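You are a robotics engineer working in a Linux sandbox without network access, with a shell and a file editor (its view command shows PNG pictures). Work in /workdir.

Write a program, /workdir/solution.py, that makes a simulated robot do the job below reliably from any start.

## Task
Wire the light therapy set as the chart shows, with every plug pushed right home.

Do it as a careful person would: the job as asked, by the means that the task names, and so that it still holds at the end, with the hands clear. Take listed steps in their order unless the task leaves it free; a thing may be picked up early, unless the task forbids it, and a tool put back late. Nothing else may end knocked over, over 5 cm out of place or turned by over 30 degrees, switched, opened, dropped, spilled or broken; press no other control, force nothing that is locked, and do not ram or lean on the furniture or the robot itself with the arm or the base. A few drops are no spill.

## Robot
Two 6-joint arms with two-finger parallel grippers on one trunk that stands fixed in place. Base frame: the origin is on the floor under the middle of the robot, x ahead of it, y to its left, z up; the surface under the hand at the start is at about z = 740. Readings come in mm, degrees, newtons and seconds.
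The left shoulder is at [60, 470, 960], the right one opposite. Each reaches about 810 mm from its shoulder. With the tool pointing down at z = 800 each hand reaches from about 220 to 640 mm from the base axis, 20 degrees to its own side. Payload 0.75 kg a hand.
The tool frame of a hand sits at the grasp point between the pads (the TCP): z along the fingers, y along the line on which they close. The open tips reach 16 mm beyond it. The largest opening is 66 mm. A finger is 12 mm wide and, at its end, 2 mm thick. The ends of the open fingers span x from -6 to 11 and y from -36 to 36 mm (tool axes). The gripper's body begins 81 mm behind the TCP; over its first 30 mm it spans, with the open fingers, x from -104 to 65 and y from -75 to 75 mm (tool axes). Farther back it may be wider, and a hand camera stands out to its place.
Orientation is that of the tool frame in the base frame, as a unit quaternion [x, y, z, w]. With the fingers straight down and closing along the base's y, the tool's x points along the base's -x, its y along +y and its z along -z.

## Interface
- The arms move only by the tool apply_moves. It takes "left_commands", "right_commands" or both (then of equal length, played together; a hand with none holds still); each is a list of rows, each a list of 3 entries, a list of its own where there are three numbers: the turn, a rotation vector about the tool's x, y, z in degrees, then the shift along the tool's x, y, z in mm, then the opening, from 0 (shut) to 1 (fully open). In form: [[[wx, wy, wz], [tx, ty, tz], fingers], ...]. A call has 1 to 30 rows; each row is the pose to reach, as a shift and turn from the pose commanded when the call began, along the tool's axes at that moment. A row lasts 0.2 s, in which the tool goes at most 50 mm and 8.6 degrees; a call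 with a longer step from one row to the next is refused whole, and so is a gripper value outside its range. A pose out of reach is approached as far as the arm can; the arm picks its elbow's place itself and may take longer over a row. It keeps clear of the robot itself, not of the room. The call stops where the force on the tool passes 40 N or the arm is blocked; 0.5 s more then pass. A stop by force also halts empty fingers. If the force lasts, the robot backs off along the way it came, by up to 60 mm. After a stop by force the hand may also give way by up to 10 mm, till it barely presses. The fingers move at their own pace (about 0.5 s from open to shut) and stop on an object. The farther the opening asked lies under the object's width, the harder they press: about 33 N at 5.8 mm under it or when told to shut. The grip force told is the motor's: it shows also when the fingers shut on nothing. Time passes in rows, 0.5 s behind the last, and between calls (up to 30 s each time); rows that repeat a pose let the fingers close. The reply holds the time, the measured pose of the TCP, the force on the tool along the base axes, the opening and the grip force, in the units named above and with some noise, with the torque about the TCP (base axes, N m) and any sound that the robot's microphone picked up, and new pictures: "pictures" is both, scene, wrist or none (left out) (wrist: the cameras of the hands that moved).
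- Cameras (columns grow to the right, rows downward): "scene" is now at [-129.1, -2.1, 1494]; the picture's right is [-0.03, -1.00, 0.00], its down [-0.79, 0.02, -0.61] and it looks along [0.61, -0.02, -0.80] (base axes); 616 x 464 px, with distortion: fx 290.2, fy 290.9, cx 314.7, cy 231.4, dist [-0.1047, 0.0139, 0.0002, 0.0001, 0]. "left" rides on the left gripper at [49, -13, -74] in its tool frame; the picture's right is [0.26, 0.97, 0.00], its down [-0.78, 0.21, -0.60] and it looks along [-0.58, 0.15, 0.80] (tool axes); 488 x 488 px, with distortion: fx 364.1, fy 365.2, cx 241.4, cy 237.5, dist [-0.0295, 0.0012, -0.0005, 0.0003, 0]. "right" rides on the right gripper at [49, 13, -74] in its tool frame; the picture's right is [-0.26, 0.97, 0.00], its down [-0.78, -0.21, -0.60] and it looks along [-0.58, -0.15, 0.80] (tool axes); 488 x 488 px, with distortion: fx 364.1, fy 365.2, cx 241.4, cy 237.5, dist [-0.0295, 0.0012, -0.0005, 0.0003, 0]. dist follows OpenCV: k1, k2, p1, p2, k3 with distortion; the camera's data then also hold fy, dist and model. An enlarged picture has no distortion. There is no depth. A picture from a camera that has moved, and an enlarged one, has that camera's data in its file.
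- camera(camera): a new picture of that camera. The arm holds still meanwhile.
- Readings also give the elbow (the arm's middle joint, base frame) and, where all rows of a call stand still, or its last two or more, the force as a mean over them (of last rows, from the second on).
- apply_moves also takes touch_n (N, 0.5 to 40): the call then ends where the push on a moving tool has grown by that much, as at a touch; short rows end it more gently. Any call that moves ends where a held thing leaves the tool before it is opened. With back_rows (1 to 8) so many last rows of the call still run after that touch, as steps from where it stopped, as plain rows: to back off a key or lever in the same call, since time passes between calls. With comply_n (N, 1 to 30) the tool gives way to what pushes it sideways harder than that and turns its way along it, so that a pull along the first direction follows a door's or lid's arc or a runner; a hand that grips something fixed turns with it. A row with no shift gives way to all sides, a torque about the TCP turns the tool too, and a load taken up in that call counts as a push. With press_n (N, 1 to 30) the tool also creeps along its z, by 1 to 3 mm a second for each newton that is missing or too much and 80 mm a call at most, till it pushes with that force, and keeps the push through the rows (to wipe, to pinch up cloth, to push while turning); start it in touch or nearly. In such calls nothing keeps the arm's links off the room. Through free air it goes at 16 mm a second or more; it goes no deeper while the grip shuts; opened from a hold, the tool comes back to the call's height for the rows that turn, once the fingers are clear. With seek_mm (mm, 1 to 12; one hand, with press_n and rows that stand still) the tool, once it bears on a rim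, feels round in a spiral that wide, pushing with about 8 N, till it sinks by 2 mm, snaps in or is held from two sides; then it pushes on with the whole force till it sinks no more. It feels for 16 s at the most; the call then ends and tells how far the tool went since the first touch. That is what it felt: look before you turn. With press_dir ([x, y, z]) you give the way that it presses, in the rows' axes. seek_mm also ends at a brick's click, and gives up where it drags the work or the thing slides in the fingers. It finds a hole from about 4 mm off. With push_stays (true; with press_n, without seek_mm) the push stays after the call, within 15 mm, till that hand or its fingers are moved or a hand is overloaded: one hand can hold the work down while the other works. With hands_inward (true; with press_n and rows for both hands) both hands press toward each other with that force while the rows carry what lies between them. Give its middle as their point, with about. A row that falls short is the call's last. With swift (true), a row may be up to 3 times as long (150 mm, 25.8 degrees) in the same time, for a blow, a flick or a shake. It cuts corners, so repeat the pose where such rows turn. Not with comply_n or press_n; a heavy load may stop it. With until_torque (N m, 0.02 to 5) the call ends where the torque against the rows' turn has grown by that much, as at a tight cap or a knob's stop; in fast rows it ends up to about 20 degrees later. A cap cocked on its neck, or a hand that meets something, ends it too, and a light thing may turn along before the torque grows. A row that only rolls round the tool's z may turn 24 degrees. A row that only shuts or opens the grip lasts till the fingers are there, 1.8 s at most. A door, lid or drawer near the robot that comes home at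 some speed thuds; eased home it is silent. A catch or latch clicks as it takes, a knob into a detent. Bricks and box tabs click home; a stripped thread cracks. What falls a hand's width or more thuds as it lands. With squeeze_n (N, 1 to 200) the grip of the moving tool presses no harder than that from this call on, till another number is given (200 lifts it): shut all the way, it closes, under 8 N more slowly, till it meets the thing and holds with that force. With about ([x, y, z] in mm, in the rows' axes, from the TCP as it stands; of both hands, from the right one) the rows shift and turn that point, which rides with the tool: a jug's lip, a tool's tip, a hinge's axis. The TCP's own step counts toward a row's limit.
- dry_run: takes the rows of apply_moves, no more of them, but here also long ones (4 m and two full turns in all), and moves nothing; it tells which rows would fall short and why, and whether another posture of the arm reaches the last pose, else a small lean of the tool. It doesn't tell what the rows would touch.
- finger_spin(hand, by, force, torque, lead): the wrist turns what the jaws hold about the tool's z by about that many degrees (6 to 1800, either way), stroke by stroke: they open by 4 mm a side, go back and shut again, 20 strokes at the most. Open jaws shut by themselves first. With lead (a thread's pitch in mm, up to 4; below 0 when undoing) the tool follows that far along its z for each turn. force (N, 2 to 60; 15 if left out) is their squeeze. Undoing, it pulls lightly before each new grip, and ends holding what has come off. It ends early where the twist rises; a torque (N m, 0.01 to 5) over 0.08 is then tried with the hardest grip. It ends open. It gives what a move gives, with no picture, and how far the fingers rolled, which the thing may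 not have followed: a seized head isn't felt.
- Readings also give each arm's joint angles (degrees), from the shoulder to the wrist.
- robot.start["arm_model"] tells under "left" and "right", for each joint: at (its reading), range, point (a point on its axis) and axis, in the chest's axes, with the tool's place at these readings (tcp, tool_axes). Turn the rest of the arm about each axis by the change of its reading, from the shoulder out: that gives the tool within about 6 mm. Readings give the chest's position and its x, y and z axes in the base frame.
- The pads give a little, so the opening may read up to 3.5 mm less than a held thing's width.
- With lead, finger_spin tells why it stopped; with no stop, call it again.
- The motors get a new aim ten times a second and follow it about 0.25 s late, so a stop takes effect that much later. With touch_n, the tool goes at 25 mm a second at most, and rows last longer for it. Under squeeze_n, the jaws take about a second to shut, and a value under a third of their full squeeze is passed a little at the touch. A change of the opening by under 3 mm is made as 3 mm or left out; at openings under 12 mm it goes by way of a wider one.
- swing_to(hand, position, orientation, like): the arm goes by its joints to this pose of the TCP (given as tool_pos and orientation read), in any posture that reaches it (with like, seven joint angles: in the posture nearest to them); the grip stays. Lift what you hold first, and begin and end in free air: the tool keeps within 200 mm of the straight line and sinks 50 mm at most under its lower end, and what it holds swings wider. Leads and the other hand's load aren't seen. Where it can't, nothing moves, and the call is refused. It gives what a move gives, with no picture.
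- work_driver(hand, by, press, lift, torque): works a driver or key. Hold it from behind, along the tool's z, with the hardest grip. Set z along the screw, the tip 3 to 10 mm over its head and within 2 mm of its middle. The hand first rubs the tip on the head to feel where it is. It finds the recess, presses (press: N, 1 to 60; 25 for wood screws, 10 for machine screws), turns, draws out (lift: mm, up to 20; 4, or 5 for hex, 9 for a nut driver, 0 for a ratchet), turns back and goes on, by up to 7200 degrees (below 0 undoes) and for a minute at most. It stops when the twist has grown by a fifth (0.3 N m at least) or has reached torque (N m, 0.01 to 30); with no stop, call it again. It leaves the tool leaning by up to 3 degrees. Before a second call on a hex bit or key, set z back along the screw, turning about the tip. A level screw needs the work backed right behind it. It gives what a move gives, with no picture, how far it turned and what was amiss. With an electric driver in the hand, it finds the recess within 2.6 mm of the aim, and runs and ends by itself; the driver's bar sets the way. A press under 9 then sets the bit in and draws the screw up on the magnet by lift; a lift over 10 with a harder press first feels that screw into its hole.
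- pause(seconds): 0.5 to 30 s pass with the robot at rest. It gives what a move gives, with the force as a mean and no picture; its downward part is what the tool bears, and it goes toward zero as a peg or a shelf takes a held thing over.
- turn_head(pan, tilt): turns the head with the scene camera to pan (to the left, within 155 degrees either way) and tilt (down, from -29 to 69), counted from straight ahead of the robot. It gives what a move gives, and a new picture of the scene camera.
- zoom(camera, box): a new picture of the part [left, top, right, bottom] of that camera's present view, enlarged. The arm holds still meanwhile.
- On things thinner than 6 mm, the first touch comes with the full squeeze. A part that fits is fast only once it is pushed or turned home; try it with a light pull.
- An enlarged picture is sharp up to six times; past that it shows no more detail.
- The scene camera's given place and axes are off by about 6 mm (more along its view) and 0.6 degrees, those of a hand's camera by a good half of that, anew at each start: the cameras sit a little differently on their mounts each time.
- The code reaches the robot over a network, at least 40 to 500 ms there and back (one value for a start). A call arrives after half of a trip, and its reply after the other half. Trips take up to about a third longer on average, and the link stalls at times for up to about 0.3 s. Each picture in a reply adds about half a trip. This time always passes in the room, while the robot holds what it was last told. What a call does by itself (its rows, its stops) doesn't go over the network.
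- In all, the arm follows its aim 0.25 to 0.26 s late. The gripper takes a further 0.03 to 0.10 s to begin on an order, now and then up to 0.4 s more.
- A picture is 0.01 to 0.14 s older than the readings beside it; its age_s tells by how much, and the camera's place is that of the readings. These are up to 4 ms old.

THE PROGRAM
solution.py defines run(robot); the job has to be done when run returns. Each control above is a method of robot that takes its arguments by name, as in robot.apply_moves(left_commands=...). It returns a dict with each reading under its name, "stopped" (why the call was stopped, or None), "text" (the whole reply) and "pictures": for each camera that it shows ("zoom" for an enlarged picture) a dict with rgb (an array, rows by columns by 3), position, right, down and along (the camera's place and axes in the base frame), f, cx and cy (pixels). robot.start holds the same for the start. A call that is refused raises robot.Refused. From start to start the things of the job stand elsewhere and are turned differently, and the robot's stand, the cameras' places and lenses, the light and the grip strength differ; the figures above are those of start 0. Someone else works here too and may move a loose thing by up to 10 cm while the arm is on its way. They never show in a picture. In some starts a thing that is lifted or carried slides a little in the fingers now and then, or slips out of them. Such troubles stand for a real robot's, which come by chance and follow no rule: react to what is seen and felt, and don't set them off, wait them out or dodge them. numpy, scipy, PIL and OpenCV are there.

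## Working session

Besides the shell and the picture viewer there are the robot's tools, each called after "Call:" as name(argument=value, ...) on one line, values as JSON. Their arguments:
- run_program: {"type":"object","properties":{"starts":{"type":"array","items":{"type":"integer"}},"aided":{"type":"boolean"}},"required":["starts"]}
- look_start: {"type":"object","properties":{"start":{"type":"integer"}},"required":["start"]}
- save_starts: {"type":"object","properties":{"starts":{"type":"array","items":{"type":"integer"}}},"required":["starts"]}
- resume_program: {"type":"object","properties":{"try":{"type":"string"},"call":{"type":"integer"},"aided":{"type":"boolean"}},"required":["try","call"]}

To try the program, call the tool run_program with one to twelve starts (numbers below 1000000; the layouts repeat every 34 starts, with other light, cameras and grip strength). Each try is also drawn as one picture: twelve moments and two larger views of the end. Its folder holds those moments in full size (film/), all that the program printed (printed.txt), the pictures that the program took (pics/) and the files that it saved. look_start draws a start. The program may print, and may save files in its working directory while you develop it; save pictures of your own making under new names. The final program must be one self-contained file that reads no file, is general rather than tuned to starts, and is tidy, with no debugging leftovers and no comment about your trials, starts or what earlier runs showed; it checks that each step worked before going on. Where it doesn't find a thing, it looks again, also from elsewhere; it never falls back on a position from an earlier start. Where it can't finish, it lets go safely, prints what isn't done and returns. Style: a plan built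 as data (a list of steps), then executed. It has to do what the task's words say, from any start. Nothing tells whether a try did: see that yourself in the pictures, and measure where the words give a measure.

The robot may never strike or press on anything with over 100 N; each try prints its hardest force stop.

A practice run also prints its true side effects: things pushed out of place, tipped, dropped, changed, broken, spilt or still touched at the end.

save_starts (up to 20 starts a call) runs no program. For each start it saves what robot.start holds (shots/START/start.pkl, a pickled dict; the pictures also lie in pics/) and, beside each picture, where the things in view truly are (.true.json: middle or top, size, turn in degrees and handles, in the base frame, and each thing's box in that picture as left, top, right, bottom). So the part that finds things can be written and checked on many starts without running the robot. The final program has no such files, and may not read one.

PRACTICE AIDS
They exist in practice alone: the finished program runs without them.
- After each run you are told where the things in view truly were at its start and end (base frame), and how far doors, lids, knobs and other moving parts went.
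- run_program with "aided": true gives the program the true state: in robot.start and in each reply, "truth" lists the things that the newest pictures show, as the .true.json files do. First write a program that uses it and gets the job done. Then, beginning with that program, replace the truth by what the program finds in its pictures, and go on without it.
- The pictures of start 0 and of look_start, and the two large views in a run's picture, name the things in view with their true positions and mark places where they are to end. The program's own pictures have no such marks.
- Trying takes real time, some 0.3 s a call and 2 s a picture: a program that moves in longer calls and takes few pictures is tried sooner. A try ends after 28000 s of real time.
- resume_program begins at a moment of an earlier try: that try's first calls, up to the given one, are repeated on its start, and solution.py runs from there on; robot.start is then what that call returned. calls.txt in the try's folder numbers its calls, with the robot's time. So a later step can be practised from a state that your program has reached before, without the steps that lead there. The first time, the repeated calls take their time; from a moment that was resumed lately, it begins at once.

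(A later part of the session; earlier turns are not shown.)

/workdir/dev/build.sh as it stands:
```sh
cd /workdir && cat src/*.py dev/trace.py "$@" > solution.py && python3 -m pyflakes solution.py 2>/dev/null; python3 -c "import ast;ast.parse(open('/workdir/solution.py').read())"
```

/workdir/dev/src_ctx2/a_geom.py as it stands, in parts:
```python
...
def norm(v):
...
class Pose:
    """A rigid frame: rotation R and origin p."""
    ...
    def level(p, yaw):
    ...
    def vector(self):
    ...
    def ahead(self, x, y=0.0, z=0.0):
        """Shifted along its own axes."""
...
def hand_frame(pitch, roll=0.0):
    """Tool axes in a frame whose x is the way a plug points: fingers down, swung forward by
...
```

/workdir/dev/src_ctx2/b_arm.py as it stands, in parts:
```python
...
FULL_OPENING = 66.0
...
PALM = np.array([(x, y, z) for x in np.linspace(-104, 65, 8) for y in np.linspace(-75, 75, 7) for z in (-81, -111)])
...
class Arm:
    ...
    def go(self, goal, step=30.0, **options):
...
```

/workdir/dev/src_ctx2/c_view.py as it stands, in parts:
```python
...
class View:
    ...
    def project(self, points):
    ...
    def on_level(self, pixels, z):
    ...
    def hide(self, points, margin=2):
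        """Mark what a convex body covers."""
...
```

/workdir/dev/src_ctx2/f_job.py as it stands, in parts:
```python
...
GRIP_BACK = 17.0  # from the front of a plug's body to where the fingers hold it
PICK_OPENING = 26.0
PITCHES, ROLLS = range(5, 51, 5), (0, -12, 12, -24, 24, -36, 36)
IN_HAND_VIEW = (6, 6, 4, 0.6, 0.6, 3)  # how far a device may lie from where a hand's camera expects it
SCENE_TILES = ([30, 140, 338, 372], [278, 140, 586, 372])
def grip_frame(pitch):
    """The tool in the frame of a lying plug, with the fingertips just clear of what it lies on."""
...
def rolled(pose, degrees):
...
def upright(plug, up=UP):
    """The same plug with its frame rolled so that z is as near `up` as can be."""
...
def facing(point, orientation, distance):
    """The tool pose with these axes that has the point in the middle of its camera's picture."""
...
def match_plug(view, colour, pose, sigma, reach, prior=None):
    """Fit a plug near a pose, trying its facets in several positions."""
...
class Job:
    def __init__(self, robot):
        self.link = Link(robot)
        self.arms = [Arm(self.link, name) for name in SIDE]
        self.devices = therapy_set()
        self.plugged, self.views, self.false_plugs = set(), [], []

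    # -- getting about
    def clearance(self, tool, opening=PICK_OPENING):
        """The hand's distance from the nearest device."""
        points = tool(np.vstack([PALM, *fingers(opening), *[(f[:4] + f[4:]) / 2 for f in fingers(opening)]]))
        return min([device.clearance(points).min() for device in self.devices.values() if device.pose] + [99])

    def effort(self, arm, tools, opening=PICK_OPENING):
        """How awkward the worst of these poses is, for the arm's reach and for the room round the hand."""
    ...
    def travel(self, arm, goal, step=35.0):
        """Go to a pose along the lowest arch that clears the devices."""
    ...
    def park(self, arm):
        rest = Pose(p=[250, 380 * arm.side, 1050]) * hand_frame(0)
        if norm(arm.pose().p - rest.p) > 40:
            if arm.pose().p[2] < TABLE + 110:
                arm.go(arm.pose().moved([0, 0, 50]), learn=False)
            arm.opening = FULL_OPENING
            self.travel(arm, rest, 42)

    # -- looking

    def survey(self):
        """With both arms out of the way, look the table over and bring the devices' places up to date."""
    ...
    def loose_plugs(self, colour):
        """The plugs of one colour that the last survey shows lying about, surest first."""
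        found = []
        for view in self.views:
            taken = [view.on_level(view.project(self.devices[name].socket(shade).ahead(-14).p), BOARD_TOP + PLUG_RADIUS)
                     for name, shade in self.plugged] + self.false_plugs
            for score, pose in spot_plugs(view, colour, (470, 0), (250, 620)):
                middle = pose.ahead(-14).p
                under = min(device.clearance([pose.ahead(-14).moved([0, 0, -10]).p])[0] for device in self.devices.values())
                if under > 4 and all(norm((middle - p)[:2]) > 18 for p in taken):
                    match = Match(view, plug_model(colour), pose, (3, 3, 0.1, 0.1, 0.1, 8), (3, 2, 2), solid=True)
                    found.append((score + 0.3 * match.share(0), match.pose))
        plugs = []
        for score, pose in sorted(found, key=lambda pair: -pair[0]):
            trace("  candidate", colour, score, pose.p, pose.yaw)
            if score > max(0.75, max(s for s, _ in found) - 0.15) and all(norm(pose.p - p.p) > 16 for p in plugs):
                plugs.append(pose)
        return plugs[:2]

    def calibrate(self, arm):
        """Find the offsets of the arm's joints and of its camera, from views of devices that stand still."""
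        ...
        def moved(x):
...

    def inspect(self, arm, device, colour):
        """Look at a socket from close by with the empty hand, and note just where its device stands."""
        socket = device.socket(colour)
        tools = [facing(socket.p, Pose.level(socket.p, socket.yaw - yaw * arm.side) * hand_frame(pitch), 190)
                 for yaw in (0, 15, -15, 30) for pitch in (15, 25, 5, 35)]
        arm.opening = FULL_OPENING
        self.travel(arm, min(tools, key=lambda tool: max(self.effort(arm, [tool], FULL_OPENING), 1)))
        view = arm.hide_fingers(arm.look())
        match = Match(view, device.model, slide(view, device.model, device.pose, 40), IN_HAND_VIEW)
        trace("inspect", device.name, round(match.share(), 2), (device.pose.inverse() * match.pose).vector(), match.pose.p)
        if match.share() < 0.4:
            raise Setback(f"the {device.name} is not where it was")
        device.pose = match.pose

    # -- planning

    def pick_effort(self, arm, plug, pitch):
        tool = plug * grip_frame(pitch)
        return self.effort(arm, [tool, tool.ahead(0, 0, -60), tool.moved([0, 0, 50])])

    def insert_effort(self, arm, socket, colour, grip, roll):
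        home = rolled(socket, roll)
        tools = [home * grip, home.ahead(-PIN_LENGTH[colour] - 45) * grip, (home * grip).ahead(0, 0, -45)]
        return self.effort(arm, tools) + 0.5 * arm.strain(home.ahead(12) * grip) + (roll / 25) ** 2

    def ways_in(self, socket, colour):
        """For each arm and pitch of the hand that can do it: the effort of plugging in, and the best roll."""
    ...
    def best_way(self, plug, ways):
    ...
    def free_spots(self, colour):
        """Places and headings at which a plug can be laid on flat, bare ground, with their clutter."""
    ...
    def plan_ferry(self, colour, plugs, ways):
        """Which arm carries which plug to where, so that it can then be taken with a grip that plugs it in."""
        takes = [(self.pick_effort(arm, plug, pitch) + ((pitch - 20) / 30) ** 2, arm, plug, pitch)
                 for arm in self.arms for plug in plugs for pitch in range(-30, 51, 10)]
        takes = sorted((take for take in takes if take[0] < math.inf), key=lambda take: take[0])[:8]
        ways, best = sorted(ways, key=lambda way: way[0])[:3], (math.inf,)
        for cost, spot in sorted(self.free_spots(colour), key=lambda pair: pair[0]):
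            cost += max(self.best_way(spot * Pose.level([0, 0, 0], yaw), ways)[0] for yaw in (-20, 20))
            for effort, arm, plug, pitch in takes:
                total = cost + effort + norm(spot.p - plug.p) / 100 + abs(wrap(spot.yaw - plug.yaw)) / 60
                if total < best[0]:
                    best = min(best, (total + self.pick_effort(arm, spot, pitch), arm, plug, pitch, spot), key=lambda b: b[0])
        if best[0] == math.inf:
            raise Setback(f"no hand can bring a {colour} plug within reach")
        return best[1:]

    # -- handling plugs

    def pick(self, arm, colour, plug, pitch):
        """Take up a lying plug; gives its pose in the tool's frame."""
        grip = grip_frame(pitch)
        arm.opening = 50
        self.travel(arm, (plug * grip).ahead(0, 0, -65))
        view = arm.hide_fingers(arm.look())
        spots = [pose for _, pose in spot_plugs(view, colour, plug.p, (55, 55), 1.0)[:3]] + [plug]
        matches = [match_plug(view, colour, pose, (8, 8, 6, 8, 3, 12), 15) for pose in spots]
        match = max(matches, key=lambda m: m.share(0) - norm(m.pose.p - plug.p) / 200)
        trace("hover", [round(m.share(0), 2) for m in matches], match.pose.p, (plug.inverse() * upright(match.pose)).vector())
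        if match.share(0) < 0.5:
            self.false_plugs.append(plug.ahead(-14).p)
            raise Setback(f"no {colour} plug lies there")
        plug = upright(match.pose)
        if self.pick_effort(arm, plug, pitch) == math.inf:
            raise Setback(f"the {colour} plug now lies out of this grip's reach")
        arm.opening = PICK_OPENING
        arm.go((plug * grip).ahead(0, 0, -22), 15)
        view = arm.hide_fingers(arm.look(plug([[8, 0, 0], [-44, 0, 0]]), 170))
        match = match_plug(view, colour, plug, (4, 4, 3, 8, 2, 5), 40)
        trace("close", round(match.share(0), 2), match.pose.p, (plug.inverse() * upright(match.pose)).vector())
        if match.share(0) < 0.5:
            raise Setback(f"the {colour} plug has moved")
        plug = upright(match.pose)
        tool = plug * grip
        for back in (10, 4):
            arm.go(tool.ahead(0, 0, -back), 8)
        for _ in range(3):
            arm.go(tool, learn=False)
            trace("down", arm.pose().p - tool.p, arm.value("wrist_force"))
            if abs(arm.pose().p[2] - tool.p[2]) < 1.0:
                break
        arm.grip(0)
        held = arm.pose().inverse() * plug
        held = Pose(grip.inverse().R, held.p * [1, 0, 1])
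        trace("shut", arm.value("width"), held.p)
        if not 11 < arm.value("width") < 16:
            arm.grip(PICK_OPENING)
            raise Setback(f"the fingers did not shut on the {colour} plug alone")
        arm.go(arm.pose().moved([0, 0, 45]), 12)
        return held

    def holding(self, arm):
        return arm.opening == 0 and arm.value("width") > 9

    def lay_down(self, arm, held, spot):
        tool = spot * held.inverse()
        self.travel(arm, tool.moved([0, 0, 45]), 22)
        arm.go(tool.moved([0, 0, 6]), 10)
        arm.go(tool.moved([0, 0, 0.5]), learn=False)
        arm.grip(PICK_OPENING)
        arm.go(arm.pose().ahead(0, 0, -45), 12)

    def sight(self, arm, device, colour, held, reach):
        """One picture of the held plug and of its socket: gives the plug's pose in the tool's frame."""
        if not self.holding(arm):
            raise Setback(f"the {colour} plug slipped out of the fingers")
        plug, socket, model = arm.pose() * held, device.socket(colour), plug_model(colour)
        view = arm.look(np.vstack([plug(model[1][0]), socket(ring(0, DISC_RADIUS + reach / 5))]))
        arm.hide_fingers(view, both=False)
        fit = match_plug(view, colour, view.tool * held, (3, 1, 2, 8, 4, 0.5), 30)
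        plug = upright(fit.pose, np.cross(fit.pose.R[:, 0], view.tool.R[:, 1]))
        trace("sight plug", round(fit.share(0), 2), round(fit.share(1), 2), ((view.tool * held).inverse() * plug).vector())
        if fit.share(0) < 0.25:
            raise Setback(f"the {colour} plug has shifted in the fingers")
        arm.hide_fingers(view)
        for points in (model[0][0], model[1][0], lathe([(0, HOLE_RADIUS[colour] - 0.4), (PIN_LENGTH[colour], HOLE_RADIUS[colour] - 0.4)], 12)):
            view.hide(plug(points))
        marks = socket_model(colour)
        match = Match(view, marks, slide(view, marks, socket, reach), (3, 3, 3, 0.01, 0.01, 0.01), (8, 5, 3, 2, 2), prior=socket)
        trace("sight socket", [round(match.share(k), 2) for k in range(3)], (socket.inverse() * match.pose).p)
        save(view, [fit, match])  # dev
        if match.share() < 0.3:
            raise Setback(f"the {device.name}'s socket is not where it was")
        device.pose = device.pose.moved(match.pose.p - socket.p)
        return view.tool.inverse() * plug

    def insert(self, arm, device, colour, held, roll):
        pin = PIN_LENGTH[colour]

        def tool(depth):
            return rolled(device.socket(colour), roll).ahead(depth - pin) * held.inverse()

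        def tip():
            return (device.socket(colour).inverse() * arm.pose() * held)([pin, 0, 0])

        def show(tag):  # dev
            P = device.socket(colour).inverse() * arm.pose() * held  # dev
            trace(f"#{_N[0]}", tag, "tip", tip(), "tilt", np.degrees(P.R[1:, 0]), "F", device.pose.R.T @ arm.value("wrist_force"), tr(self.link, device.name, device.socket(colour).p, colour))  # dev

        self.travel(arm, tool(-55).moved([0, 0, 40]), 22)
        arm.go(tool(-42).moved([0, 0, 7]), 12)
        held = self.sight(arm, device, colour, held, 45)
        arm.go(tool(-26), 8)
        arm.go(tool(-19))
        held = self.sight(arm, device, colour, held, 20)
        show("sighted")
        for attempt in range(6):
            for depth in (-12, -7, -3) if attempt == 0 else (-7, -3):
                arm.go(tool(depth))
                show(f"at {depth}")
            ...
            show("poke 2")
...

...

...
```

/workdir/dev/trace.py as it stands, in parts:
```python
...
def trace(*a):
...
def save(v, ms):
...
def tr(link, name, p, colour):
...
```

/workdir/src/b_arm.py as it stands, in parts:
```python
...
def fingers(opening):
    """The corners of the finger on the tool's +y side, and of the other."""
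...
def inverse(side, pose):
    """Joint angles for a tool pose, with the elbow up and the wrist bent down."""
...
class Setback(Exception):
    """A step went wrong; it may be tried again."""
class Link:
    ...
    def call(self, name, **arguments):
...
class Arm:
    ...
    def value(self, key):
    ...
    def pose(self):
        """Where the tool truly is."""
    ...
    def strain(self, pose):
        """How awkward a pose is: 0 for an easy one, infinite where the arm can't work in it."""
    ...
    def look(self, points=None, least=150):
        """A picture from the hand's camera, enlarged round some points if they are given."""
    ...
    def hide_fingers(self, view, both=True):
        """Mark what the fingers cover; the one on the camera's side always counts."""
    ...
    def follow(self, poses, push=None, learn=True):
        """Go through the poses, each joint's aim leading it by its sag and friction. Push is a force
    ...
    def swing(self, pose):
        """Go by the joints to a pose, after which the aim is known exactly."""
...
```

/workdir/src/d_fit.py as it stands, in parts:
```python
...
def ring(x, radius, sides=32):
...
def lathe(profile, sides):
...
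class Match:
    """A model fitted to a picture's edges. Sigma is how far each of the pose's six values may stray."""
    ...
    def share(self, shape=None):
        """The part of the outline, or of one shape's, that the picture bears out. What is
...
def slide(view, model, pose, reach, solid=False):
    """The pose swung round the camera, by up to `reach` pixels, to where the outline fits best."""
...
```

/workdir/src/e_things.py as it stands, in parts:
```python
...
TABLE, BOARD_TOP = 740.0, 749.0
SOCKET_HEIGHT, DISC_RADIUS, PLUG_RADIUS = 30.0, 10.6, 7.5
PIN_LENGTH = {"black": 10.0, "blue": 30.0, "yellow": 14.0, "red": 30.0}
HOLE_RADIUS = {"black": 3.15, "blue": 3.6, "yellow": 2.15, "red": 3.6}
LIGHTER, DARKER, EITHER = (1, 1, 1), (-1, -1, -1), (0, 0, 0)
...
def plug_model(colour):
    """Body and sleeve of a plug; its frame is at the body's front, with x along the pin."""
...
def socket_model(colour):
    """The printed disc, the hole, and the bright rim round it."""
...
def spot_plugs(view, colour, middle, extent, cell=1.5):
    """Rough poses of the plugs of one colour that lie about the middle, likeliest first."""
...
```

View /workdir/dev/m.png

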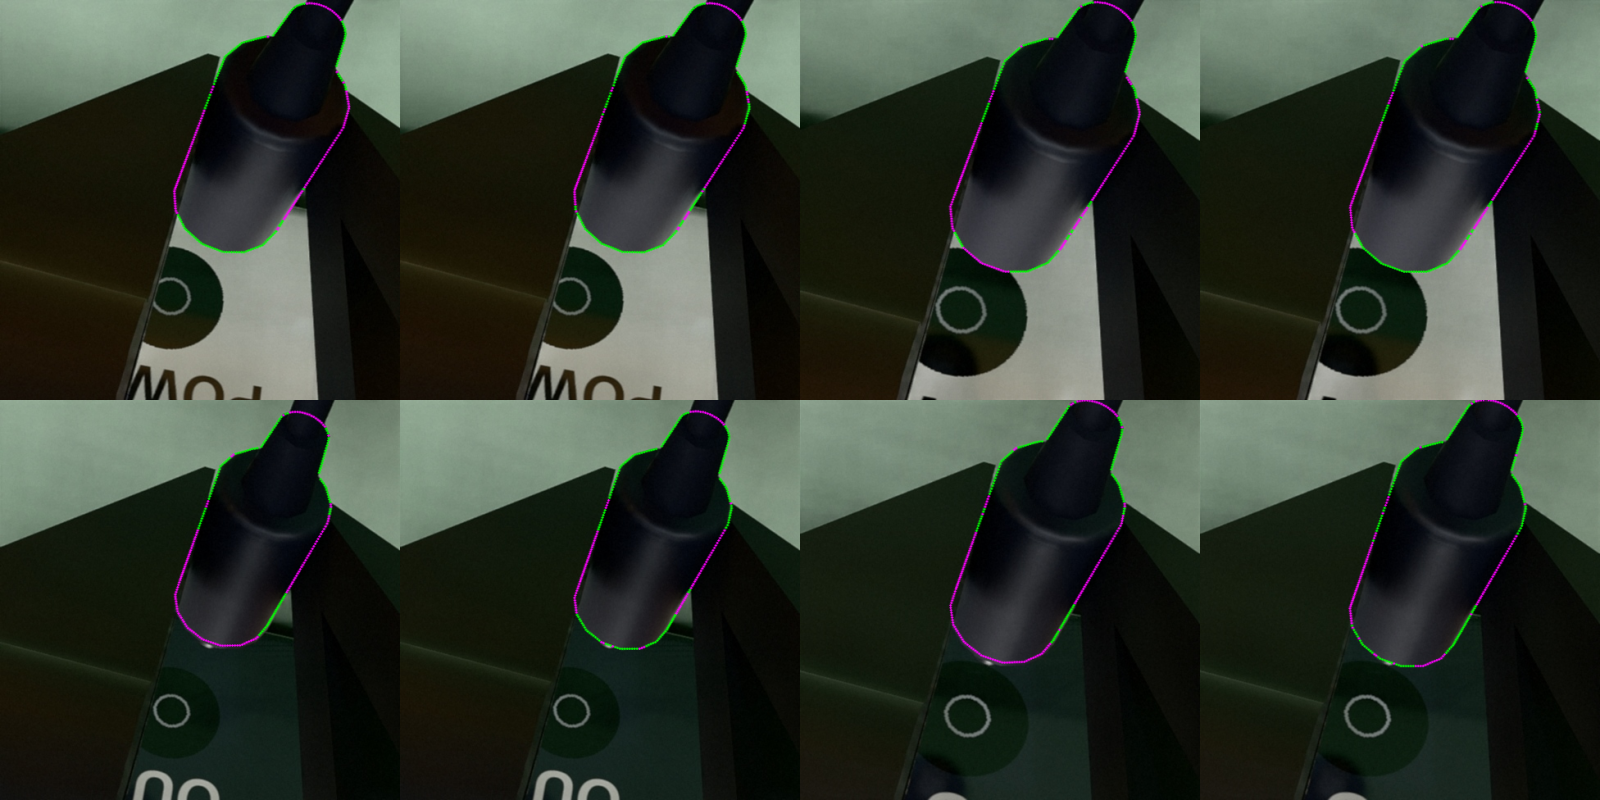

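```bash
cd /workdir && python3 - <<'EOF'
s=open('src/f_job.py').read()

# ---- constants and helpers
s=s.replace('''PICK_OPENING = 26.0
PITCHES, ROLLS = range(5, 51, 5), (0, -12, 12, -24, 24, -36, 36)
''','''PICK_OPENING = 21.0
PITCHES, ROLLS = range(5, 51, 5), range(-32, 33, 8)
TWIST = 16.0  # how far a plug is rolled to either side while it is pushed
LIGHT_PUSH, FIRM_PUSH = 3.0, 12.0
CORD_REACH = 390.0
''')

s=s.replace('''        self.plugged, self.views, self.false_plugs = set(), [], []
''','''        self.views, self.false_plugs, self.handled = [], [], set()
''')
s=s.replace('''        """The hand's distance from the nearest device."""
        points = tool(np.vstack([PALM, *fingers(opening), *[(f[:4] + f[4:]) / 2 for f in fingers(opening)]]))
        return min([device.clearance(points).min() for device in self.devices.values() if device.pose] + [99])
''','''        """The hand's distance from the nearest device, or its body's from the board."""
        points = tool(np.vstack([PALM, *fingers(opening), *[(f[:4] + f[4:]) / 2 for f in fingers(opening)]]))
        return min([device.clearance(points).min() for device in self.devices.values() if device.pose]
                   + [points[:len(PALM), 2].min() - BOARD_TOP])
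''')
s=s.replace('''            self.travel(arm, rest, 42)
''','''            self.travel(arm, rest, 42)
        if not arm.aim_known:
            arm.swing(rest)
''')
s=s.replace('''        rest = Pose(p=[250, 380 * arm.side, 1050]) * hand_frame(0)
        if norm(arm.pose().p - rest.p) > 40:
            if arm.pose().p[2] < TABLE + 110:
                arm.go(arm.pose().moved([0, 0, 50]), learn=False)
            arm.opening = FULL_OPENING
''','''        rest = Pose(p=[250, 380 * arm.side, 1050]) * hand_frame(0)
        if norm(arm.pose().p - rest.p) > 40:
            if arm.pose().p[2] < TABLE + 90:
                arm.go(arm.pose().moved([0, 0, 50]), learn=False)
            arm.opening = FULL_OPENING
''')
s=s.replace('''            taken = [view.on_level(view.project(self.devices[name].socket(shade).ahead(-14).p), BOARD_TOP + PLUG_RADIUS)
                     for name, shade in self.plugged] + self.false_plugs
''','''            taken = [view.on_level(view.project(device.socket(colour).ahead(-14).p), BOARD_TOP + PLUG_RADIUS)
                     for device in self.devices.values() if colour in device.entered] + self.false_plugs
''')

i=s.index('    def inspect('); j=s.index('    # -- planning')
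s=s[:i]+'''    def inspect(self, arm, device, colour):
        """Look at a socket from close by with the empty hand and note just where its device stands.
        If a plug sticks in the socket, give how far it still stands out."""
        socket = device.socket(colour)
        pitches = (-15, -5, 5, 15, 25) if colour in device.entered else (15, 25, 5, 35)
        tools = [facing(socket.p, Pose.level(socket.p, socket.yaw - yaw * arm.side) * hand_frame(pitch), 190)
                 for pitch in pitches for yaw in (0, 15, -15, 30)]
        arm.opening = FULL_OPENING
        self.travel(arm, min(tools, key=lambda tool: max(self.effort(arm, [tool], FULL_OPENING), 1)))
        view = arm.hide_fingers(arm.look())
        match = Match(view, device.model, slide(view, device.model, device.pose, 40), IN_HAND_VIEW)
        trace("inspect", device.name, round(match.share(), 2), (device.pose.inverse() * match.pose).vector(), match.pose.p)
        if match.share() < 0.35:
            save(view, [match])  # dev
            raise Setback(f"the {device.name} is not where it was")
        device.pose = match.pose
        if colour not in device.entered:
            return None
        socket = device.socket(colour)
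        fit = max((Match(view, plug_model(colour), socket.ahead(-gap), (3, 1, 1, 0.1, 3, 2), (6, 4, 3, 2, 2), solid=True)
                   for gap in np.arange(0, PIN_LENGTH[colour], 3.0)), key=lambda m: m.agree.sum())
        trace("  gap", round(fit.share(), 2), (socket.inverse() * fit.pose).vector())
        save(view, [match, fit])  # dev
        return -socket.inverse()(fit.pose.p)[0] if fit.share() > 0.35 else None

'''+s[j:]

s=s.replace('''        tools = [home * grip, home.ahead(-PIN_LENGTH[colour] - 45) * grip, (home * grip).ahead(0, 0, -45)]
        return self.effort(arm, tools) + 0.5 * arm.strain(home.ahead(12) * grip) + (roll / 25) ** 2
''','''        tools = [home.ahead(-PIN_LENGTH[colour] - 45) * grip, (home * grip).ahead(0, 0, -45)]
        tools += [rolled(home.ahead(3), twist) * grip for twist in (-0.7 * TWIST, 0.7 * TWIST)]
        return self.effort(arm, tools) + (roll / 25) ** 2
''')
s=s.replace('''        ways, best = sorted(ways, key=lambda way: way[0])[:3], (math.inf,)
        for cost, spot in sorted(self.free_spots(colour), key=lambda pair: pair[0]):
''','''        ways, best = sorted(ways, key=lambda way: way[0])[:3], (math.inf,)
        anchors = [device.socket(colour).p for device in self.devices.values() if colour in device.entered]
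        for cost, spot in sorted(self.free_spots(colour), key=lambda pair: pair[0]):
            if cost > best[0] or any(norm(spot.p - anchor) > CORD_REACH for anchor in anchors):
                continue
''')

i=s.index('    # -- handling plugs')
s=s[:i]+'''    # -- handling plugs

    def pick(self, arm, colour, plug, pitch):
        """Take up a lying plug; gives its pose in the tool's frame."""
        arm.opening = 50
        self.travel(arm, (plug * grip_frame(pitch)).ahead(0, 0, -65))
        view = arm.hide_fingers(arm.look())
        spots = [pose for _, pose in spot_plugs(view, colour, plug.p, (55, 55), 1.0)[:3]] + [plug]
        matches = [match_plug(view, colour, pose, (8, 8, 6, 8, 3, 12), 15) for pose in spots]
        match = max(matches, key=lambda m: m.share(0) - norm(m.pose.p - plug.p) / 200)
        trace("hover", [round(float(m.share(0)), 2) for m in matches], match.pose.p, (plug.inverse() * upright(match.pose)).vector())
        if match.share(0) < 0.5:
            save(view, [match])  # dev
            self.false_plugs.append(plug.ahead(-14).p)
            raise Setback(f"no {colour} plug lies there")
        plug = upright(match.pose)
        if self.pick_effort(arm, plug, pitch) == math.inf:
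            raise Setback(f"the {colour} plug now lies out of this grip's reach")
        held = self.grasp(arm, colour, plug, pitch)
        self.handled.add(colour)
        arm.go(arm.pose().moved([0, 0, 40]), 10)
        return held

    def grasp(self, arm, colour, plug, pitch):
        """From just above a plug: look at it closely, come down round it and shut the fingers."""
        grip = grip_frame(pitch)
        arm.opening = PICK_OPENING + 5
        arm.go((plug * grip).ahead(0, 0, -22), 15)
        view = arm.hide_fingers(arm.look(plug([[8, 0, 0], [-44, 0, 0]]), 170))
        match = match_plug(view, colour, plug, (4, 4, 3, 8, 2, 5), 40)
        trace("close", round(match.share(0), 2), match.pose.p, (plug.inverse() * upright(match.pose, plug.R[:, 2])).vector())
        save(view, [match])  # dev
        if match.share(0) < 0.4:
            raise Setback(f"the {colour} plug has moved")
        plug = upright(match.pose, plug.R[:, 2])
        tool = plug * grip
        arm.opening = PICK_OPENING
        for back in (14, 9):
            arm.go(tool.ahead(0, 0, -back), 8)
        for _ in range(3):
            arm.go(tool, 4, learn=False)
            trace("down", arm.pose().p - tool.p, arm.value("wrist_force"))
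            if abs(arm.pose().p[2] - tool.p[2]) < 1.2:
                break
        arm.grip(0)
        held = Pose(grip.inverse().R, arm.pose().inverse()(plug.p) * [1, 0, 1])
        trace("shut", arm.value("width"), held.p - grip.inverse().p)
        if not 11 < arm.value("width") < 16:
            arm.grip(PICK_OPENING)
            raise Setback(f"the fingers did not shut on the {colour} plug alone")
        return held

    def release(self, arm):
        arm.follow([arm.pose()], learn=False)
        arm.grip(PICK_OPENING + 5)
        arm.go(arm.pose().ahead(0, 0, -45), 12, learn=False)

    def lay_down(self, arm, held, spot):
        tool = spot * held.inverse()
        self.travel(arm, tool.moved([0, 0, 40]), 20)
        arm.go(tool.moved([0, 0, 6]), 10)
        arm.go(tool.moved([0, 0, 0.5]), learn=False)
        self.release(arm)

    def sight(self, arm, device, colour, held, reach):
        """One picture of the held plug and of its socket: gives the plug's pose in the tool's frame."""
        if arm.value("width") < 9:
            raise Setback(f"the {colour} plug slipped out of the fingers")
        plug, socket, (body, sleeve) = arm.pose() * held, device.socket(colour), plug_model(colour)
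        view = arm.look(np.vstack([plug(sleeve[0]), socket(ring(0, DISC_RADIUS + reach / 5))]))
        arm.hide_fingers(view, both=False)
        sigma = (3, 1, 2, 8, 4, 0.5)
        fit = match_plug(view, colour, view.tool * held, sigma, 30)
        fit = Match(view, [(body[0], EITHER), sleeve], fit.pose, sigma, (4, 3, 2, 2), solid=True)
        plug = upright(fit.pose, np.cross(fit.pose.R[:, 0], view.tool.R[:, 1]))
        trace("sight plug", round(fit.share(0), 2), round(fit.share(1), 2), ((view.tool * held).inverse() * plug).vector())
        if fit.share(0) < 0.3:
            save(view, [fit])  # dev
            raise Setback(f"the {colour} plug has shifted in the fingers")
        arm.hide_fingers(view)
        pin = lathe([(x, HOLE_RADIUS[colour] - 0.4) for x in (0, PIN_LENGTH[colour])], 12)
        for points in (body[0], sleeve[0], pin):
            view.hide(plug(points))
        marks = socket_model(colour)
        match = Match(view, marks, slide(view, marks, socket, reach), (2, 3, 3, 0.01, 0.01, 0.01), (8, 5, 3, 2, 2), prior=socket)
        trace("sight socket", [round(float(match.share(k)), 2) for k in range(3)], (socket.inverse() * match.pose).p)
        save(view, [fit, match])  # dev
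        if match.share() < 0.3:
            raise Setback(f"the {device.name}'s socket is not where it was")
        device.pose = device.pose.moved(match.pose.p - socket.p)
        return view.tool.inverse() * plug

    def start_pin(self, arm, device, colour, held, roll):
        """Carry the held plug to its socket and get the pin started in it."""
        work = Plugging(self, arm, device, colour, held, roll)
        self.travel(arm, work.tool(-55).moved([0, 0, 35]), 20)
        for aside in ((0, 0), (0, 0), (0, -1.3), (0, 1.3), (1.3, 0), (-1.3, 0)):
            arm.go(work.tool(-42).moved([0, 0, 7]), 10)
            work.held = self.sight(arm, device, colour, work.held, 45)
            arm.go(work.tool(-26), 8)
            arm.go(work.tool(-19))
            work.held = self.sight(arm, device, colour, work.held, 20)
            device.pose = device.pose.ahead(0, *aside)
            for depth in (-13, -8, -4):
                arm.go(work.tool(depth))
                work.show(f"at {depth}")  # dev
            arm.go(work.tool(2), learn=False)
            work.show("poke")  # dev
            for push in (LIGHT_PUSH - 1, LIGHT_PUSH, LIGHT_PUSH + 1):
                work.twist(push)
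                if work.tip()[0] > 4:
                    device.entered.add(colour)
                    return work
            work.twist(-LIGHT_PUSH - 1)
        raise Setback(f"the {colour} pin did not find the {device.name}'s socket")

    def ferry(self, colour, plugs, ways):
        """Lay a plug where the arm that is to plug it in can take it."""
        arm, plug, pitch, spot = self.plan_ferry(colour, plugs, ways)
        trace("ferry", arm.name, plug.p, plug.yaw, pitch, spot.p, spot.yaw)
        self.lay_down(arm, self.pick(arm, colour, plug, pitch), spot)

    def connect(self, name, colour):
        """One round of work on a socket; gives whether its plug is home."""
        device = self.devices[name]
        self.survey()
        ways = self.ways_in(device.socket(colour), colour)
        if not ways:
            raise Setback(f"no hand reaches the {name}'s {colour} socket")
        least, arm, pitch, roll = min(ways, key=lambda way: way[0])
        if colour in device.entered:
            gap = self.inspect(arm, device, colour)
            if gap is None:
                device.entered.discard(colour)
                raise Setback(f"the {colour} plug has come out of the {name}")
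            plug = rolled(device.socket(colour), roll).ahead(-gap)
            arm.opening = 40
            self.travel(arm, (plug * grip_frame(pitch)).ahead(0, 0, -55))
            work = Plugging(self, arm, device, colour, self.grasp(arm, colour, plug, pitch), roll)
        else:
            plugs = self.loose_plugs(colour)
            if not plugs:
                self.false_plugs.clear()
                raise Setback(f"no loose {colour} plug is to be seen")
            if colour not in self.handled:
                # As one end is lifted the cord springs open; it must not roll the other towards the table's edge.
                plugs = [min(plugs, key=lambda plug: plug.p[0])]
            (effort, *way), plug = min(((self.best_way(plug, ways), plug) for plug in plugs), key=lambda pair: pair[0][0])
            trace("way", effort, [w.name if isinstance(w, Arm) else w for w in way], plug.p, plug.yaw, "least", least)
            if effort > least + 6:
                self.ferry(colour, plugs, ways)
                return False
            arm, pitch, roll = way
            self.inspect(arm, device, colour)
            work = self.start_pin(arm, device, colour, self.pick(arm, colour, plug, pitch), roll)
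        snapped = work.push_home()
        self.release(arm)
        gap = self.inspect(arm, device, colour)
        trace("RESULT", name, colour, snapped, gap, tr(self.link, name, device.socket(colour).p, colour))
        if snapped and (gap is None or gap < 3) or gap is not None and gap < 0.5:
            device.home.add(colour)
        return colour in device.home


class Plugging:
    """A held plug at its socket. The devices are light and slide before a straight push gets a plug
    home; rolling the plug to and fro takes up the pin's friction, so that a light push will do."""

    def __init__(self, job, arm, device, colour, held, roll):
        self.job, self.arm, self.device, self.colour, self.held, self.roll = job, arm, device, colour, held, roll
        self.pin, self.snaps = PIN_LENGTH[colour], job.link.snaps

    def tool(self, depth, twist=0.0):
        """The tool's pose with the pin's tip so deep in the socket."""
        return rolled(self.device.socket(self.colour), self.roll + twist).ahead(depth - self.pin) * self.held.inverse()

    def tip(self):
        return (self.device.socket(self.colour).inverse() * self.arm.pose() * self.held)([self.pin, 0, 0])

    def show(self, tag):  # dev
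        P = self.device.socket(self.colour).inverse() * self.arm.pose() * self.held  # dev
        trace(f"#{_N[0]}", tag, "tip", self.tip(), "tilt", np.degrees(P.R[1:, 0]), "F", (self.device.pose.R.T @ self.arm.value("wrist_force")).round(0), tr(self.job.link, self.device.name, self.device.socket(self.colour).p, self.colour))  # dev

    def twist(self, push):
        """Roll the plug to one side, to the other and back under a steady push; gives how far it went."""
        depth, socket = self.tip()[0], self.device.socket(self.colour)
        limits = [side * next((twist for twist in np.arange(TWIST, 6, -2) if self.job.effort(
            self.arm, [self.tool(min(depth, self.pin), side * twist)], 15) < math.inf), 6) for side in (1, -1)]
        twists = np.interp(np.arange(1, 17), [0, 4, 12, 16], [0, *limits, 0])
        self.arm.follow([self.tool(depth + np.sign(push), twist) for twist in twists], push=(socket.R[:, 0] * push, socket.p))
        self.show(f"F={push} {limits[0]:.0f} {limits[1]:.0f}")  # dev
        return self.tip()[0] - depth

    def push_home(self):
        """Twist on, with no more push than keeps the plug going, till it snaps in; gives whether it did."""
        push, start = LIGHT_PUSH + 1, self.device.pose
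        for _ in range(45):
            if self.job.link.snaps > self.snaps or push > FIRM_PUSH or self.tip()[0] > self.pin + 12:
                break
            _, aside, above = start.inverse()(self.device.pose([0, *self.tip()[1:] / 2]))
            self.device.pose = start.ahead(0, aside, np.clip(above, -2, 2))
            went = self.twist(push)
            push = max(push + (1.0 if went < 0.5 else 0.5 if went < 1.5 else 0 if went < 4 else -0.5), LIGHT_PUSH)
        self.device.pose = self.device.pose.ahead(max(self.tip()[0] - self.pin, 0))
        return self.job.link.snaps > self.snaps


PLAN = [("controller", "black"), ("power pack", "black"), ("controller", "blue"), ("blue panel", "blue"),
        ("controller", "yellow"), ("timer", "yellow"), ("controller", "red"), ("red panel", "red")]


def run(robot):
    job = Job(robot)
    job.link.call("turn_head", pan=0, tilt=50)
    job.survey()
    for arm in job.arms:
        job.calibrate(arm)
        job.park(arm)
    for step in PLAN:
        for _ in range(6):
            trace("STEP", step, _N[0])
            dump(job)  # dev
            try:
                if job.connect(*step):
                    break
            except Setback as setback:
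                trace("SETBACK", setback)
                for arm in job.arms:
                    if arm.opening == 0:
                        job.release(arm)
    job.survey()
    print([step for step in PLAN if step[1] not in job.devices[step[0]].home])
'''
open('src/f_job.py','w').write(s)
s=open('dev/trace.py').read()
s+='''def dump(job):
    st = dict(arms=[{k: getattr(a, k) for k in ("offsets", "mount", "bias", "friction", "aim", "aim_known", "opening")} for a in job.arms],
              devices={n: (d.pose and (d.pose.R, d.pose.p), d.entered, d.home) for n, d in job.devices.items()}, handled=job.handled, snaps=job.link.snaps)
    with open("states.pkl", "ab") as f: pickle.dump((_N[0], st), f)
'''
open('dev/trace.py','w').write(s)
EOF
sh dev/build.sh
cat > dev/t22.py <<'EOF'
"""Offline: can every socket be reached in every layout?"""
exec(open('/workdir/dev/dv.py').read())
import json,time,glob
class R: pass
def truth(start):
    out={}
    for f in glob.glob(f'/workdir/shots/{start}/pics/*.true.json'):
        t=json.load(open(f))
        for x in (t if isinstance(t,list) else t['things']): out.setdefault(x['name'],x)
    return out
for start in range(34):
    r=R(); r.start=pickle.load(open(f'/workdir/shots/{start}/start.pkl','rb')); job=Job(r); T=truth(start); miss=[]
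    for n,d in job.devices.items():
        t=[v for k,v in T.items() if all(w in k for w in n.split())]
        if not t: miss.append(n); continue
        t=t[0]; yaw=(t['yaw']+90+45)%90-45
        d.pose=Pose.level([*t['centre'][:2],740],yaw).ahead(-d.size[0]/2)
    row=[]; t0=time.time()
    for n,c in PLAN:
        d=job.devices[n]
        if d.pose is None: row.append('   ?   '); continue
        w=job.ways_in(d.socket(c),c)
        b=min(w,key=lambda x:x[0]) if w else None
        row.append(f"{b[1].name[0]}{b[0]:4.1f}/{b[2]}/{b[3]:<3d}"+('*' if len({x[1] for x in w})>1 else ' ') if b else '  NONE  '); d.home.add(c)
    print(start,' '.join(row),round(time.time()-t0,1))
EOF
python3 dev/t22.py
```

```text
0 l 1.2/20/-8   l 1.3/15/8    l 2.4/20/-16* l 1.1/30/8    r 1.8/20/16 *    ?    r 1.0/20/8       ?    0.4
1 l 1.3/20/-8      ?    l 2.5/25/-16*    ?    r 2.5/25/16 * r 1.7/15/8    r 1.3/20/8    r 1.2/30/0    0.4
2 l 0.9/20/-8      ?    l 1.6/20/-16* l 1.8/35/8    r 2.6/25/16 *    ?    r 1.5/25/8    r 1.4/30/-16  0.4
3 l 1.3/30/0       ?    l 2.0/20/-16* l 1.0/30/0    r 2.0/20/16 *    ?    r 1.0/20/8    r 1.5/30/-8   0.4
4    ?    l 0.9/15/0       ?    l 1.9/30/24      ?       ?       ?    r 1.2/30/0    0.2
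5 l 1.7/25/-8 * l 1.8/15/-16  r 2.9/30/16 * l 2.0/30/0    r 1.7/25/8       ?    r 1.1/25/0       ?    0.4
6 l 2.4/30/-8 *    ?    r 2.1/30/8  * l 1.3/30/8    r 1.0/20/8       ?    r 1.0/25/-8   r 1.4/30/-16  0.5
7 l 1.2/30/0       ?    l 1.9/30/-8   l 1.2/30/8    r 2.4/25/16 *    ?    r 1.3/20/8    r 1.4/30/-16  0.4
8 r 1.4/25/8  *    ?    r 0.9/20/8  * l 1.4/30/0    r 0.7/20/0       ?    r 0.8/20/-8   r 1.7/35/-8   0.5
9 l 0.7/20/0       ?    l 1.0/20/-8      ?    l 2.0/30/-8 * r 1.0/15/-8   r 2.5/25/16 * r 1.3/30/0    0.4
10 l 1.8/35/0       ?    l 3.2/40/-8 * l 1.7/30/16   r 2.5/25/16 *    ?    r 1.3/20/8    r 1.4/30/-16  0.4
11 l 1.9/20/-16*    ?    r 2.6/30/8  *    ?    r 1.0/20/8    r 1.2/15/0    r 0.7/20/0    r 2.7/25/0    0.4
12 l 1.6/30/0       ?    l 2.5/25/-16* l 1.1/30/0    r 2.8/35/8  *    ?    r 1.8/35/0    r 1.4/30/-16  0.4
13 r 2.9/25/16 *    ?    r 1.3/25/8    l 1.9/30/-8   r 0.8/25/0       ?    r 0.8/20/-8   r 1.1/30/-8   0.4
14 l 1.2/30/0       ?    l 1.9/30/-8 * l 1.1/30/8    r 1.9/20/16 *    ?    r 1.0/20/8    r 1.9/35/-16  0.5
15 l 1.2/30/0       ?    l 1.8/30/-8 * l 1.1/30/8    r 2.9/30/8  *    ?    r 1.5/25/8    r 2.0/30/-24  0.5
16 l 0.7/20/0       ?    l 0.9/20/-8      ?    l 1.6/25/-8 * r 0.9/15/0    r 2.1/20/16 * r 1.5/30/0    0.4
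17 l 1.1/20/-8      ?    l 2.2/20/-16*    ?    r 2.1/30/8    r 1.2/15/8    r 2.2/35/-8   r 2.2/30/-24  0.4
18 l 0.8/20/8       ?    l 0.7/20/0       ?    l 1.1/20/-8   r 3.5/45/0    l 2.4/30/-8 * r 1.5/30/8    0.4
19 l 2.4/25/-16* l 1.1/20/16   r 1.9/30/8  * l 1.1/30/0    r 1.0/20/8       ?    r 0.7/20/0       ?    0.4
20 l 1.1/20/-8      ?    l 2.3/20/-16* l 1.3/30/8    r 2.0/25/16      ?    r 1.3/25/8       ?    0.3
21 l 1.1/25/-8      ?    l 2.2/25/-16* l 2.1/25/0    r 2.0/30/8       ?    r 2.5/40/-8   r 1.4/30/-16  0.4
22 l 2.5/25/-16*    ?    r 2.6/25/16 * l 1.3/30/-8   r 1.3/20/8       ?    r 0.8/20/0    r 1.6/30/-8   0.4
23 l 4.1/30/-16* l 1.7/15/-16  r 2.3/30/8    l 3.3/30/-24  r 1.1/20/8       ?    r 0.7/20/0       ?    0.4
24 l 1.2/20/-8   l 1.2/30/8    l 2.4/25/-16* l 2.2/25/0    r 1.9/30/8       ?    r 1.0/20/8       ?    0.4
25 l 0.9/25/0       ?    l 1.6/25/-8 * l 1.4/35/0    l 3.6/30/-16*    ?    r 3.5/40/-8   r 1.2/30/-8   0.4
26 l 0.8/20/0       ?    l 1.3/25/-8   l 2.2/25/0    l 2.6/25/-16*    ?    r 1.9/30/8    r 1.1/30/0    0.4
27 l 1.1/20/-8      ?    l 2.0/20/-16*    ?    r 1.7/20/16 * r 0.9/15/0    r 0.9/20/8    r 2.3/25/0    0.5
28 l 1.2/25/0       ?    l 1.9/20/-16  l 1.2/30/8    r 2.2/20/16 *    ?    r 1.0/20/8    r 1.7/30/-8   0.5
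29 l 1.0/20/-8      ?    l 1.8/20/-16* l 1.5/35/8    r 2.0/30/8  *    ?    r 1.1/20/8    r 2.2/40/-8   0.5
30 l 1.0/20/-8      ?    l 1.7/20/-16* l 2.1/30/16   r 1.9/20/16 *    ?    r 1.0/20/8    r 1.0/30/0    0.5
31 l 1.3/30/0    l 1.0/15/8    l 2.1/30/-8   l 1.1/30/0    r 2.4/25/16 *    ?    r 1.2/20/8       ?    0.4
32    ?       ?       ?    l 1.2/30/0       ?    r 1.5/15/16      ?    r 1.4/30/-16  0.2
33 l 1.1/20/-8      ?    l 2.0/20/-16* l 1.3/30/0    r 2.1/20/16 *    ?    r 1.1/20/8    r 1.2/30/0    0.4
```

Call:
run_program(starts=[12,1,26], aided=true)

```text
start 12: the program ran to its end; ended at 830 s after 407 calls; force stops 0; side effects: none; picture: runs/016_start12/film.png
truly, at the start (base frame, mm): red lead middle [314.0, 183.0, 752.0]; red plug middle [294.0, 39.0, 756.0], turned -55.0 degrees; red plug middle [335.0, 40.0, 756.0], turned -5.0 degrees; yellow lead middle [316.0, -204.0, 752.0]; yellow plug middle [294.0, -69.0, 756.0], turned -174.0 degrees; yellow plug middle [336.0, -68.0, 756.0], turned -166.0 degrees; black lead middle [398.0, 184.0, 752.0]; black plug middle [377.0, 50.0, 756.0], turned -30.0 degrees; black plug middle [419.0, 51.0, 756.0], turned -92.0 degrees; blue lead middle [400.0, -204.0, 752.0]; blue plug middle [378.0, -60.0, 756.0], turned -5.0 degrees; blue plug middle [420.0, -60.0, 756.0], turned -172.0 degrees; lead board middle [357.0, -10.0, 744.0], turned -90.0 degrees; blue light panel middle [560.0, 218.0, 813.0], turned -71.0 degrees; red light panel middle [567.0, -214.0, 813.0], turned -91.0 degrees; light controller middle [590.0, 0.0, 782.0], turned -90.0 degrees
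truly, at the end (base frame, mm): red lead middle [456.0, -207.0, 758.0]; red plug middle [526.0, -78.0, 770.0], turned 90.0 degrees; red plug middle [519.0, -213.0, 770.0], turned -91.0 degrees; yellow lead middle [471.0, -188.0, 758.0]; yellow plug middle [517.0, -26.0, 770.0], turned -90.0 degrees; yellow plug middle [529.0, -339.0, 770.0], turned -88.0 degrees; black lead middle [440.0, 219.0, 763.0]; black plug middle [515.0, 79.0, 770.0], turned -78.0 degrees; black plug middle [502.0, 357.0, 770.0], turned -71.0 degrees; blue lead middle [397.0, 88.0, 758.0]; blue plug middle [526.0, 26.0, 770.0], turned -91.0 degrees; blue plug middle [515.0, 203.0, 770.0], turned 124.0 degrees; power pack middle [563.0, 379.0, 771.0], turned -70.0 degrees; session timer middle [585.0, -336.0, 782.0], turned -87.0 degrees; blue light panel middle [560.0, 218.0, 813.0], turned -71.0 degrees; red light panel middle [567.0, -214.0, 813.0], turned -91.0 degrees
[]

start 1: the program ran to its end; ended at 788 s after 397 calls; force stops 0; side effects: none; picture: runs/016_start1/film.png
truly, at the start (base frame, mm): red lead middle [311.0, 201.0, 752.0]; red plug middle [295.0, 57.0, 756.0], turned -53.0 degrees; red plug middle [337.0, 59.0, 756.0], turned -4.0 degrees; yellow lead middle [326.0, -186.0, 752.0]; yellow plug middle [299.0, -51.0, 756.0], turned -173.0 degrees; yellow plug middle [341.0, -49.0, 756.0], turned -164.0 degrees; black lead middle [395.0, 205.0, 752.0]; black plug middle [379.0, 71.0, 756.0], turned -28.0 degrees; black plug middle [421.0, 72.0, 756.0], turned -90.0 degrees; blue lead middle [409.0, -183.0, 752.0]; blue plug middle [383.0, -40.0, 756.0], turned -3.0 degrees; blue plug middle [425.0, -38.0, 756.0], turned -170.0 degrees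; red light panel middle [596.0, -204.0, 813.0], turned -104.0 degrees; lead board middle [360.0, 9.0, 744.0], turned -88.0 degrees; light controller middle [590.0, 0.0, 782.0], turned -90.0 degrees; session timer middle [597.0, -350.0, 782.0], turned -98.0 degrees
truly, at the end (base frame, mm): red lead middle [405.0, -141.0, 758.0]; red plug middle [525.0, -78.0, 770.0], turned 90.0 degrees; red plug middle [550.0, -192.0, 770.0], turned -105.0 degrees; yellow lead middle [493.0, -190.0, 761.0]; yellow plug middle [517.0, -26.0, 770.0], turned -91.0 degrees; yellow plug middle [541.0, -342.0, 770.0], turned -99.0 degrees; black lead middle [434.0, 220.0, 762.0]; black plug middle [515.0, 79.0, 770.0], turned -82.0 degrees; black plug middle [503.0, 366.0, 771.0], turned -101.0 degrees; blue lead middle [399.0, 117.0, 758.0]; blue plug middle [525.0, 26.0, 770.0], turned -91.0 degrees; blue plug middle [518.0, 215.0, 770.0], turned 71.0 degrees; power pack middle [566.0, 378.0, 771.0], turned -79.0 degrees; session timer middle [597.0, -350.0, 782.0], turned -98.0 degrees; blue light panel middle [565.0, 209.0, 813.0], turned -98.0 degrees
[]

start 26: the program ran to its end; ended at 938 s after 413 calls; force stops 0; side effects: none; picture: runs/016_start26/film.png
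truly, at the start (base frame, mm): red lead middle [326.0, 255.0, 752.0]; red plug middle [301.0, 112.0, 756.0], turned -57.0 degrees; red plug middle [343.0, 111.0, 756.0], turned -7.0 degrees; yellow lead middle [316.0, -132.0, 752.0]; yellow plug middle [298.0, 4.0, 756.0], turned -176.0 degrees; yellow plug middle [340.0, 3.0, 756.0], turned -168.0 degrees; black lead middle [410.0, 253.0, 752.0]; black plug middle [386.0, 120.0, 756.0], turned -32.0 degrees; black plug middle [428.0, 119.0, 756.0], turned -94.0 degrees; blue lead middle [400.0, -134.0, 752.0]; blue plug middle [383.0, 10.0, 756.0], turned -7.0 degrees; blue plug middle [424.0, 9.0, 756.0], turned -174.0 degrees; lead board middle [363.0, 61.0, 744.0], turned -92.0 degrees; red light panel middle [568.0, -177.0, 813.0], turned -103.0 degrees; blue light panel middle [599.0, 268.0, 813.0], turned -69.0 degrees; light controller middle [577.0, 43.0, 782.0], turned -87.0 degrees
truly, at the end (base frame, mm): red lead middle [387.0, -99.0, 758.0]; red plug middle [516.0, -38.0, 770.0], turned 92.0 degrees; red plug middle [522.0, -167.0, 770.0], turned 75.0 degrees; yellow lead middle [462.0, -146.0, 756.0]; yellow plug middle [505.0, 14.0, 770.0], turned -87.0 degrees; yellow plug middle [529.0, -304.0, 770.0], turned -102.0 degrees; black lead middle [363.0, 146.0, 753.0]; black plug middle [498.0, 118.0, 770.0], turned 25.0 degrees; black plug middle [476.0, 104.0, 749.0], turned 175.0 degrees; blue lead middle [410.0, 139.0, 770.0]; blue plug middle [511.0, 66.0, 770.0], turned 93.0 degrees; blue plug middle [555.0, 250.0, 770.0], turned 112.0 degrees; session timer middle [583.0, -316.0, 782.0], turned -102.0 degrees; power pack middle [593.0, 408.0, 771.0], turned -83.0 degrees
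[('power pack', 'black')]
```

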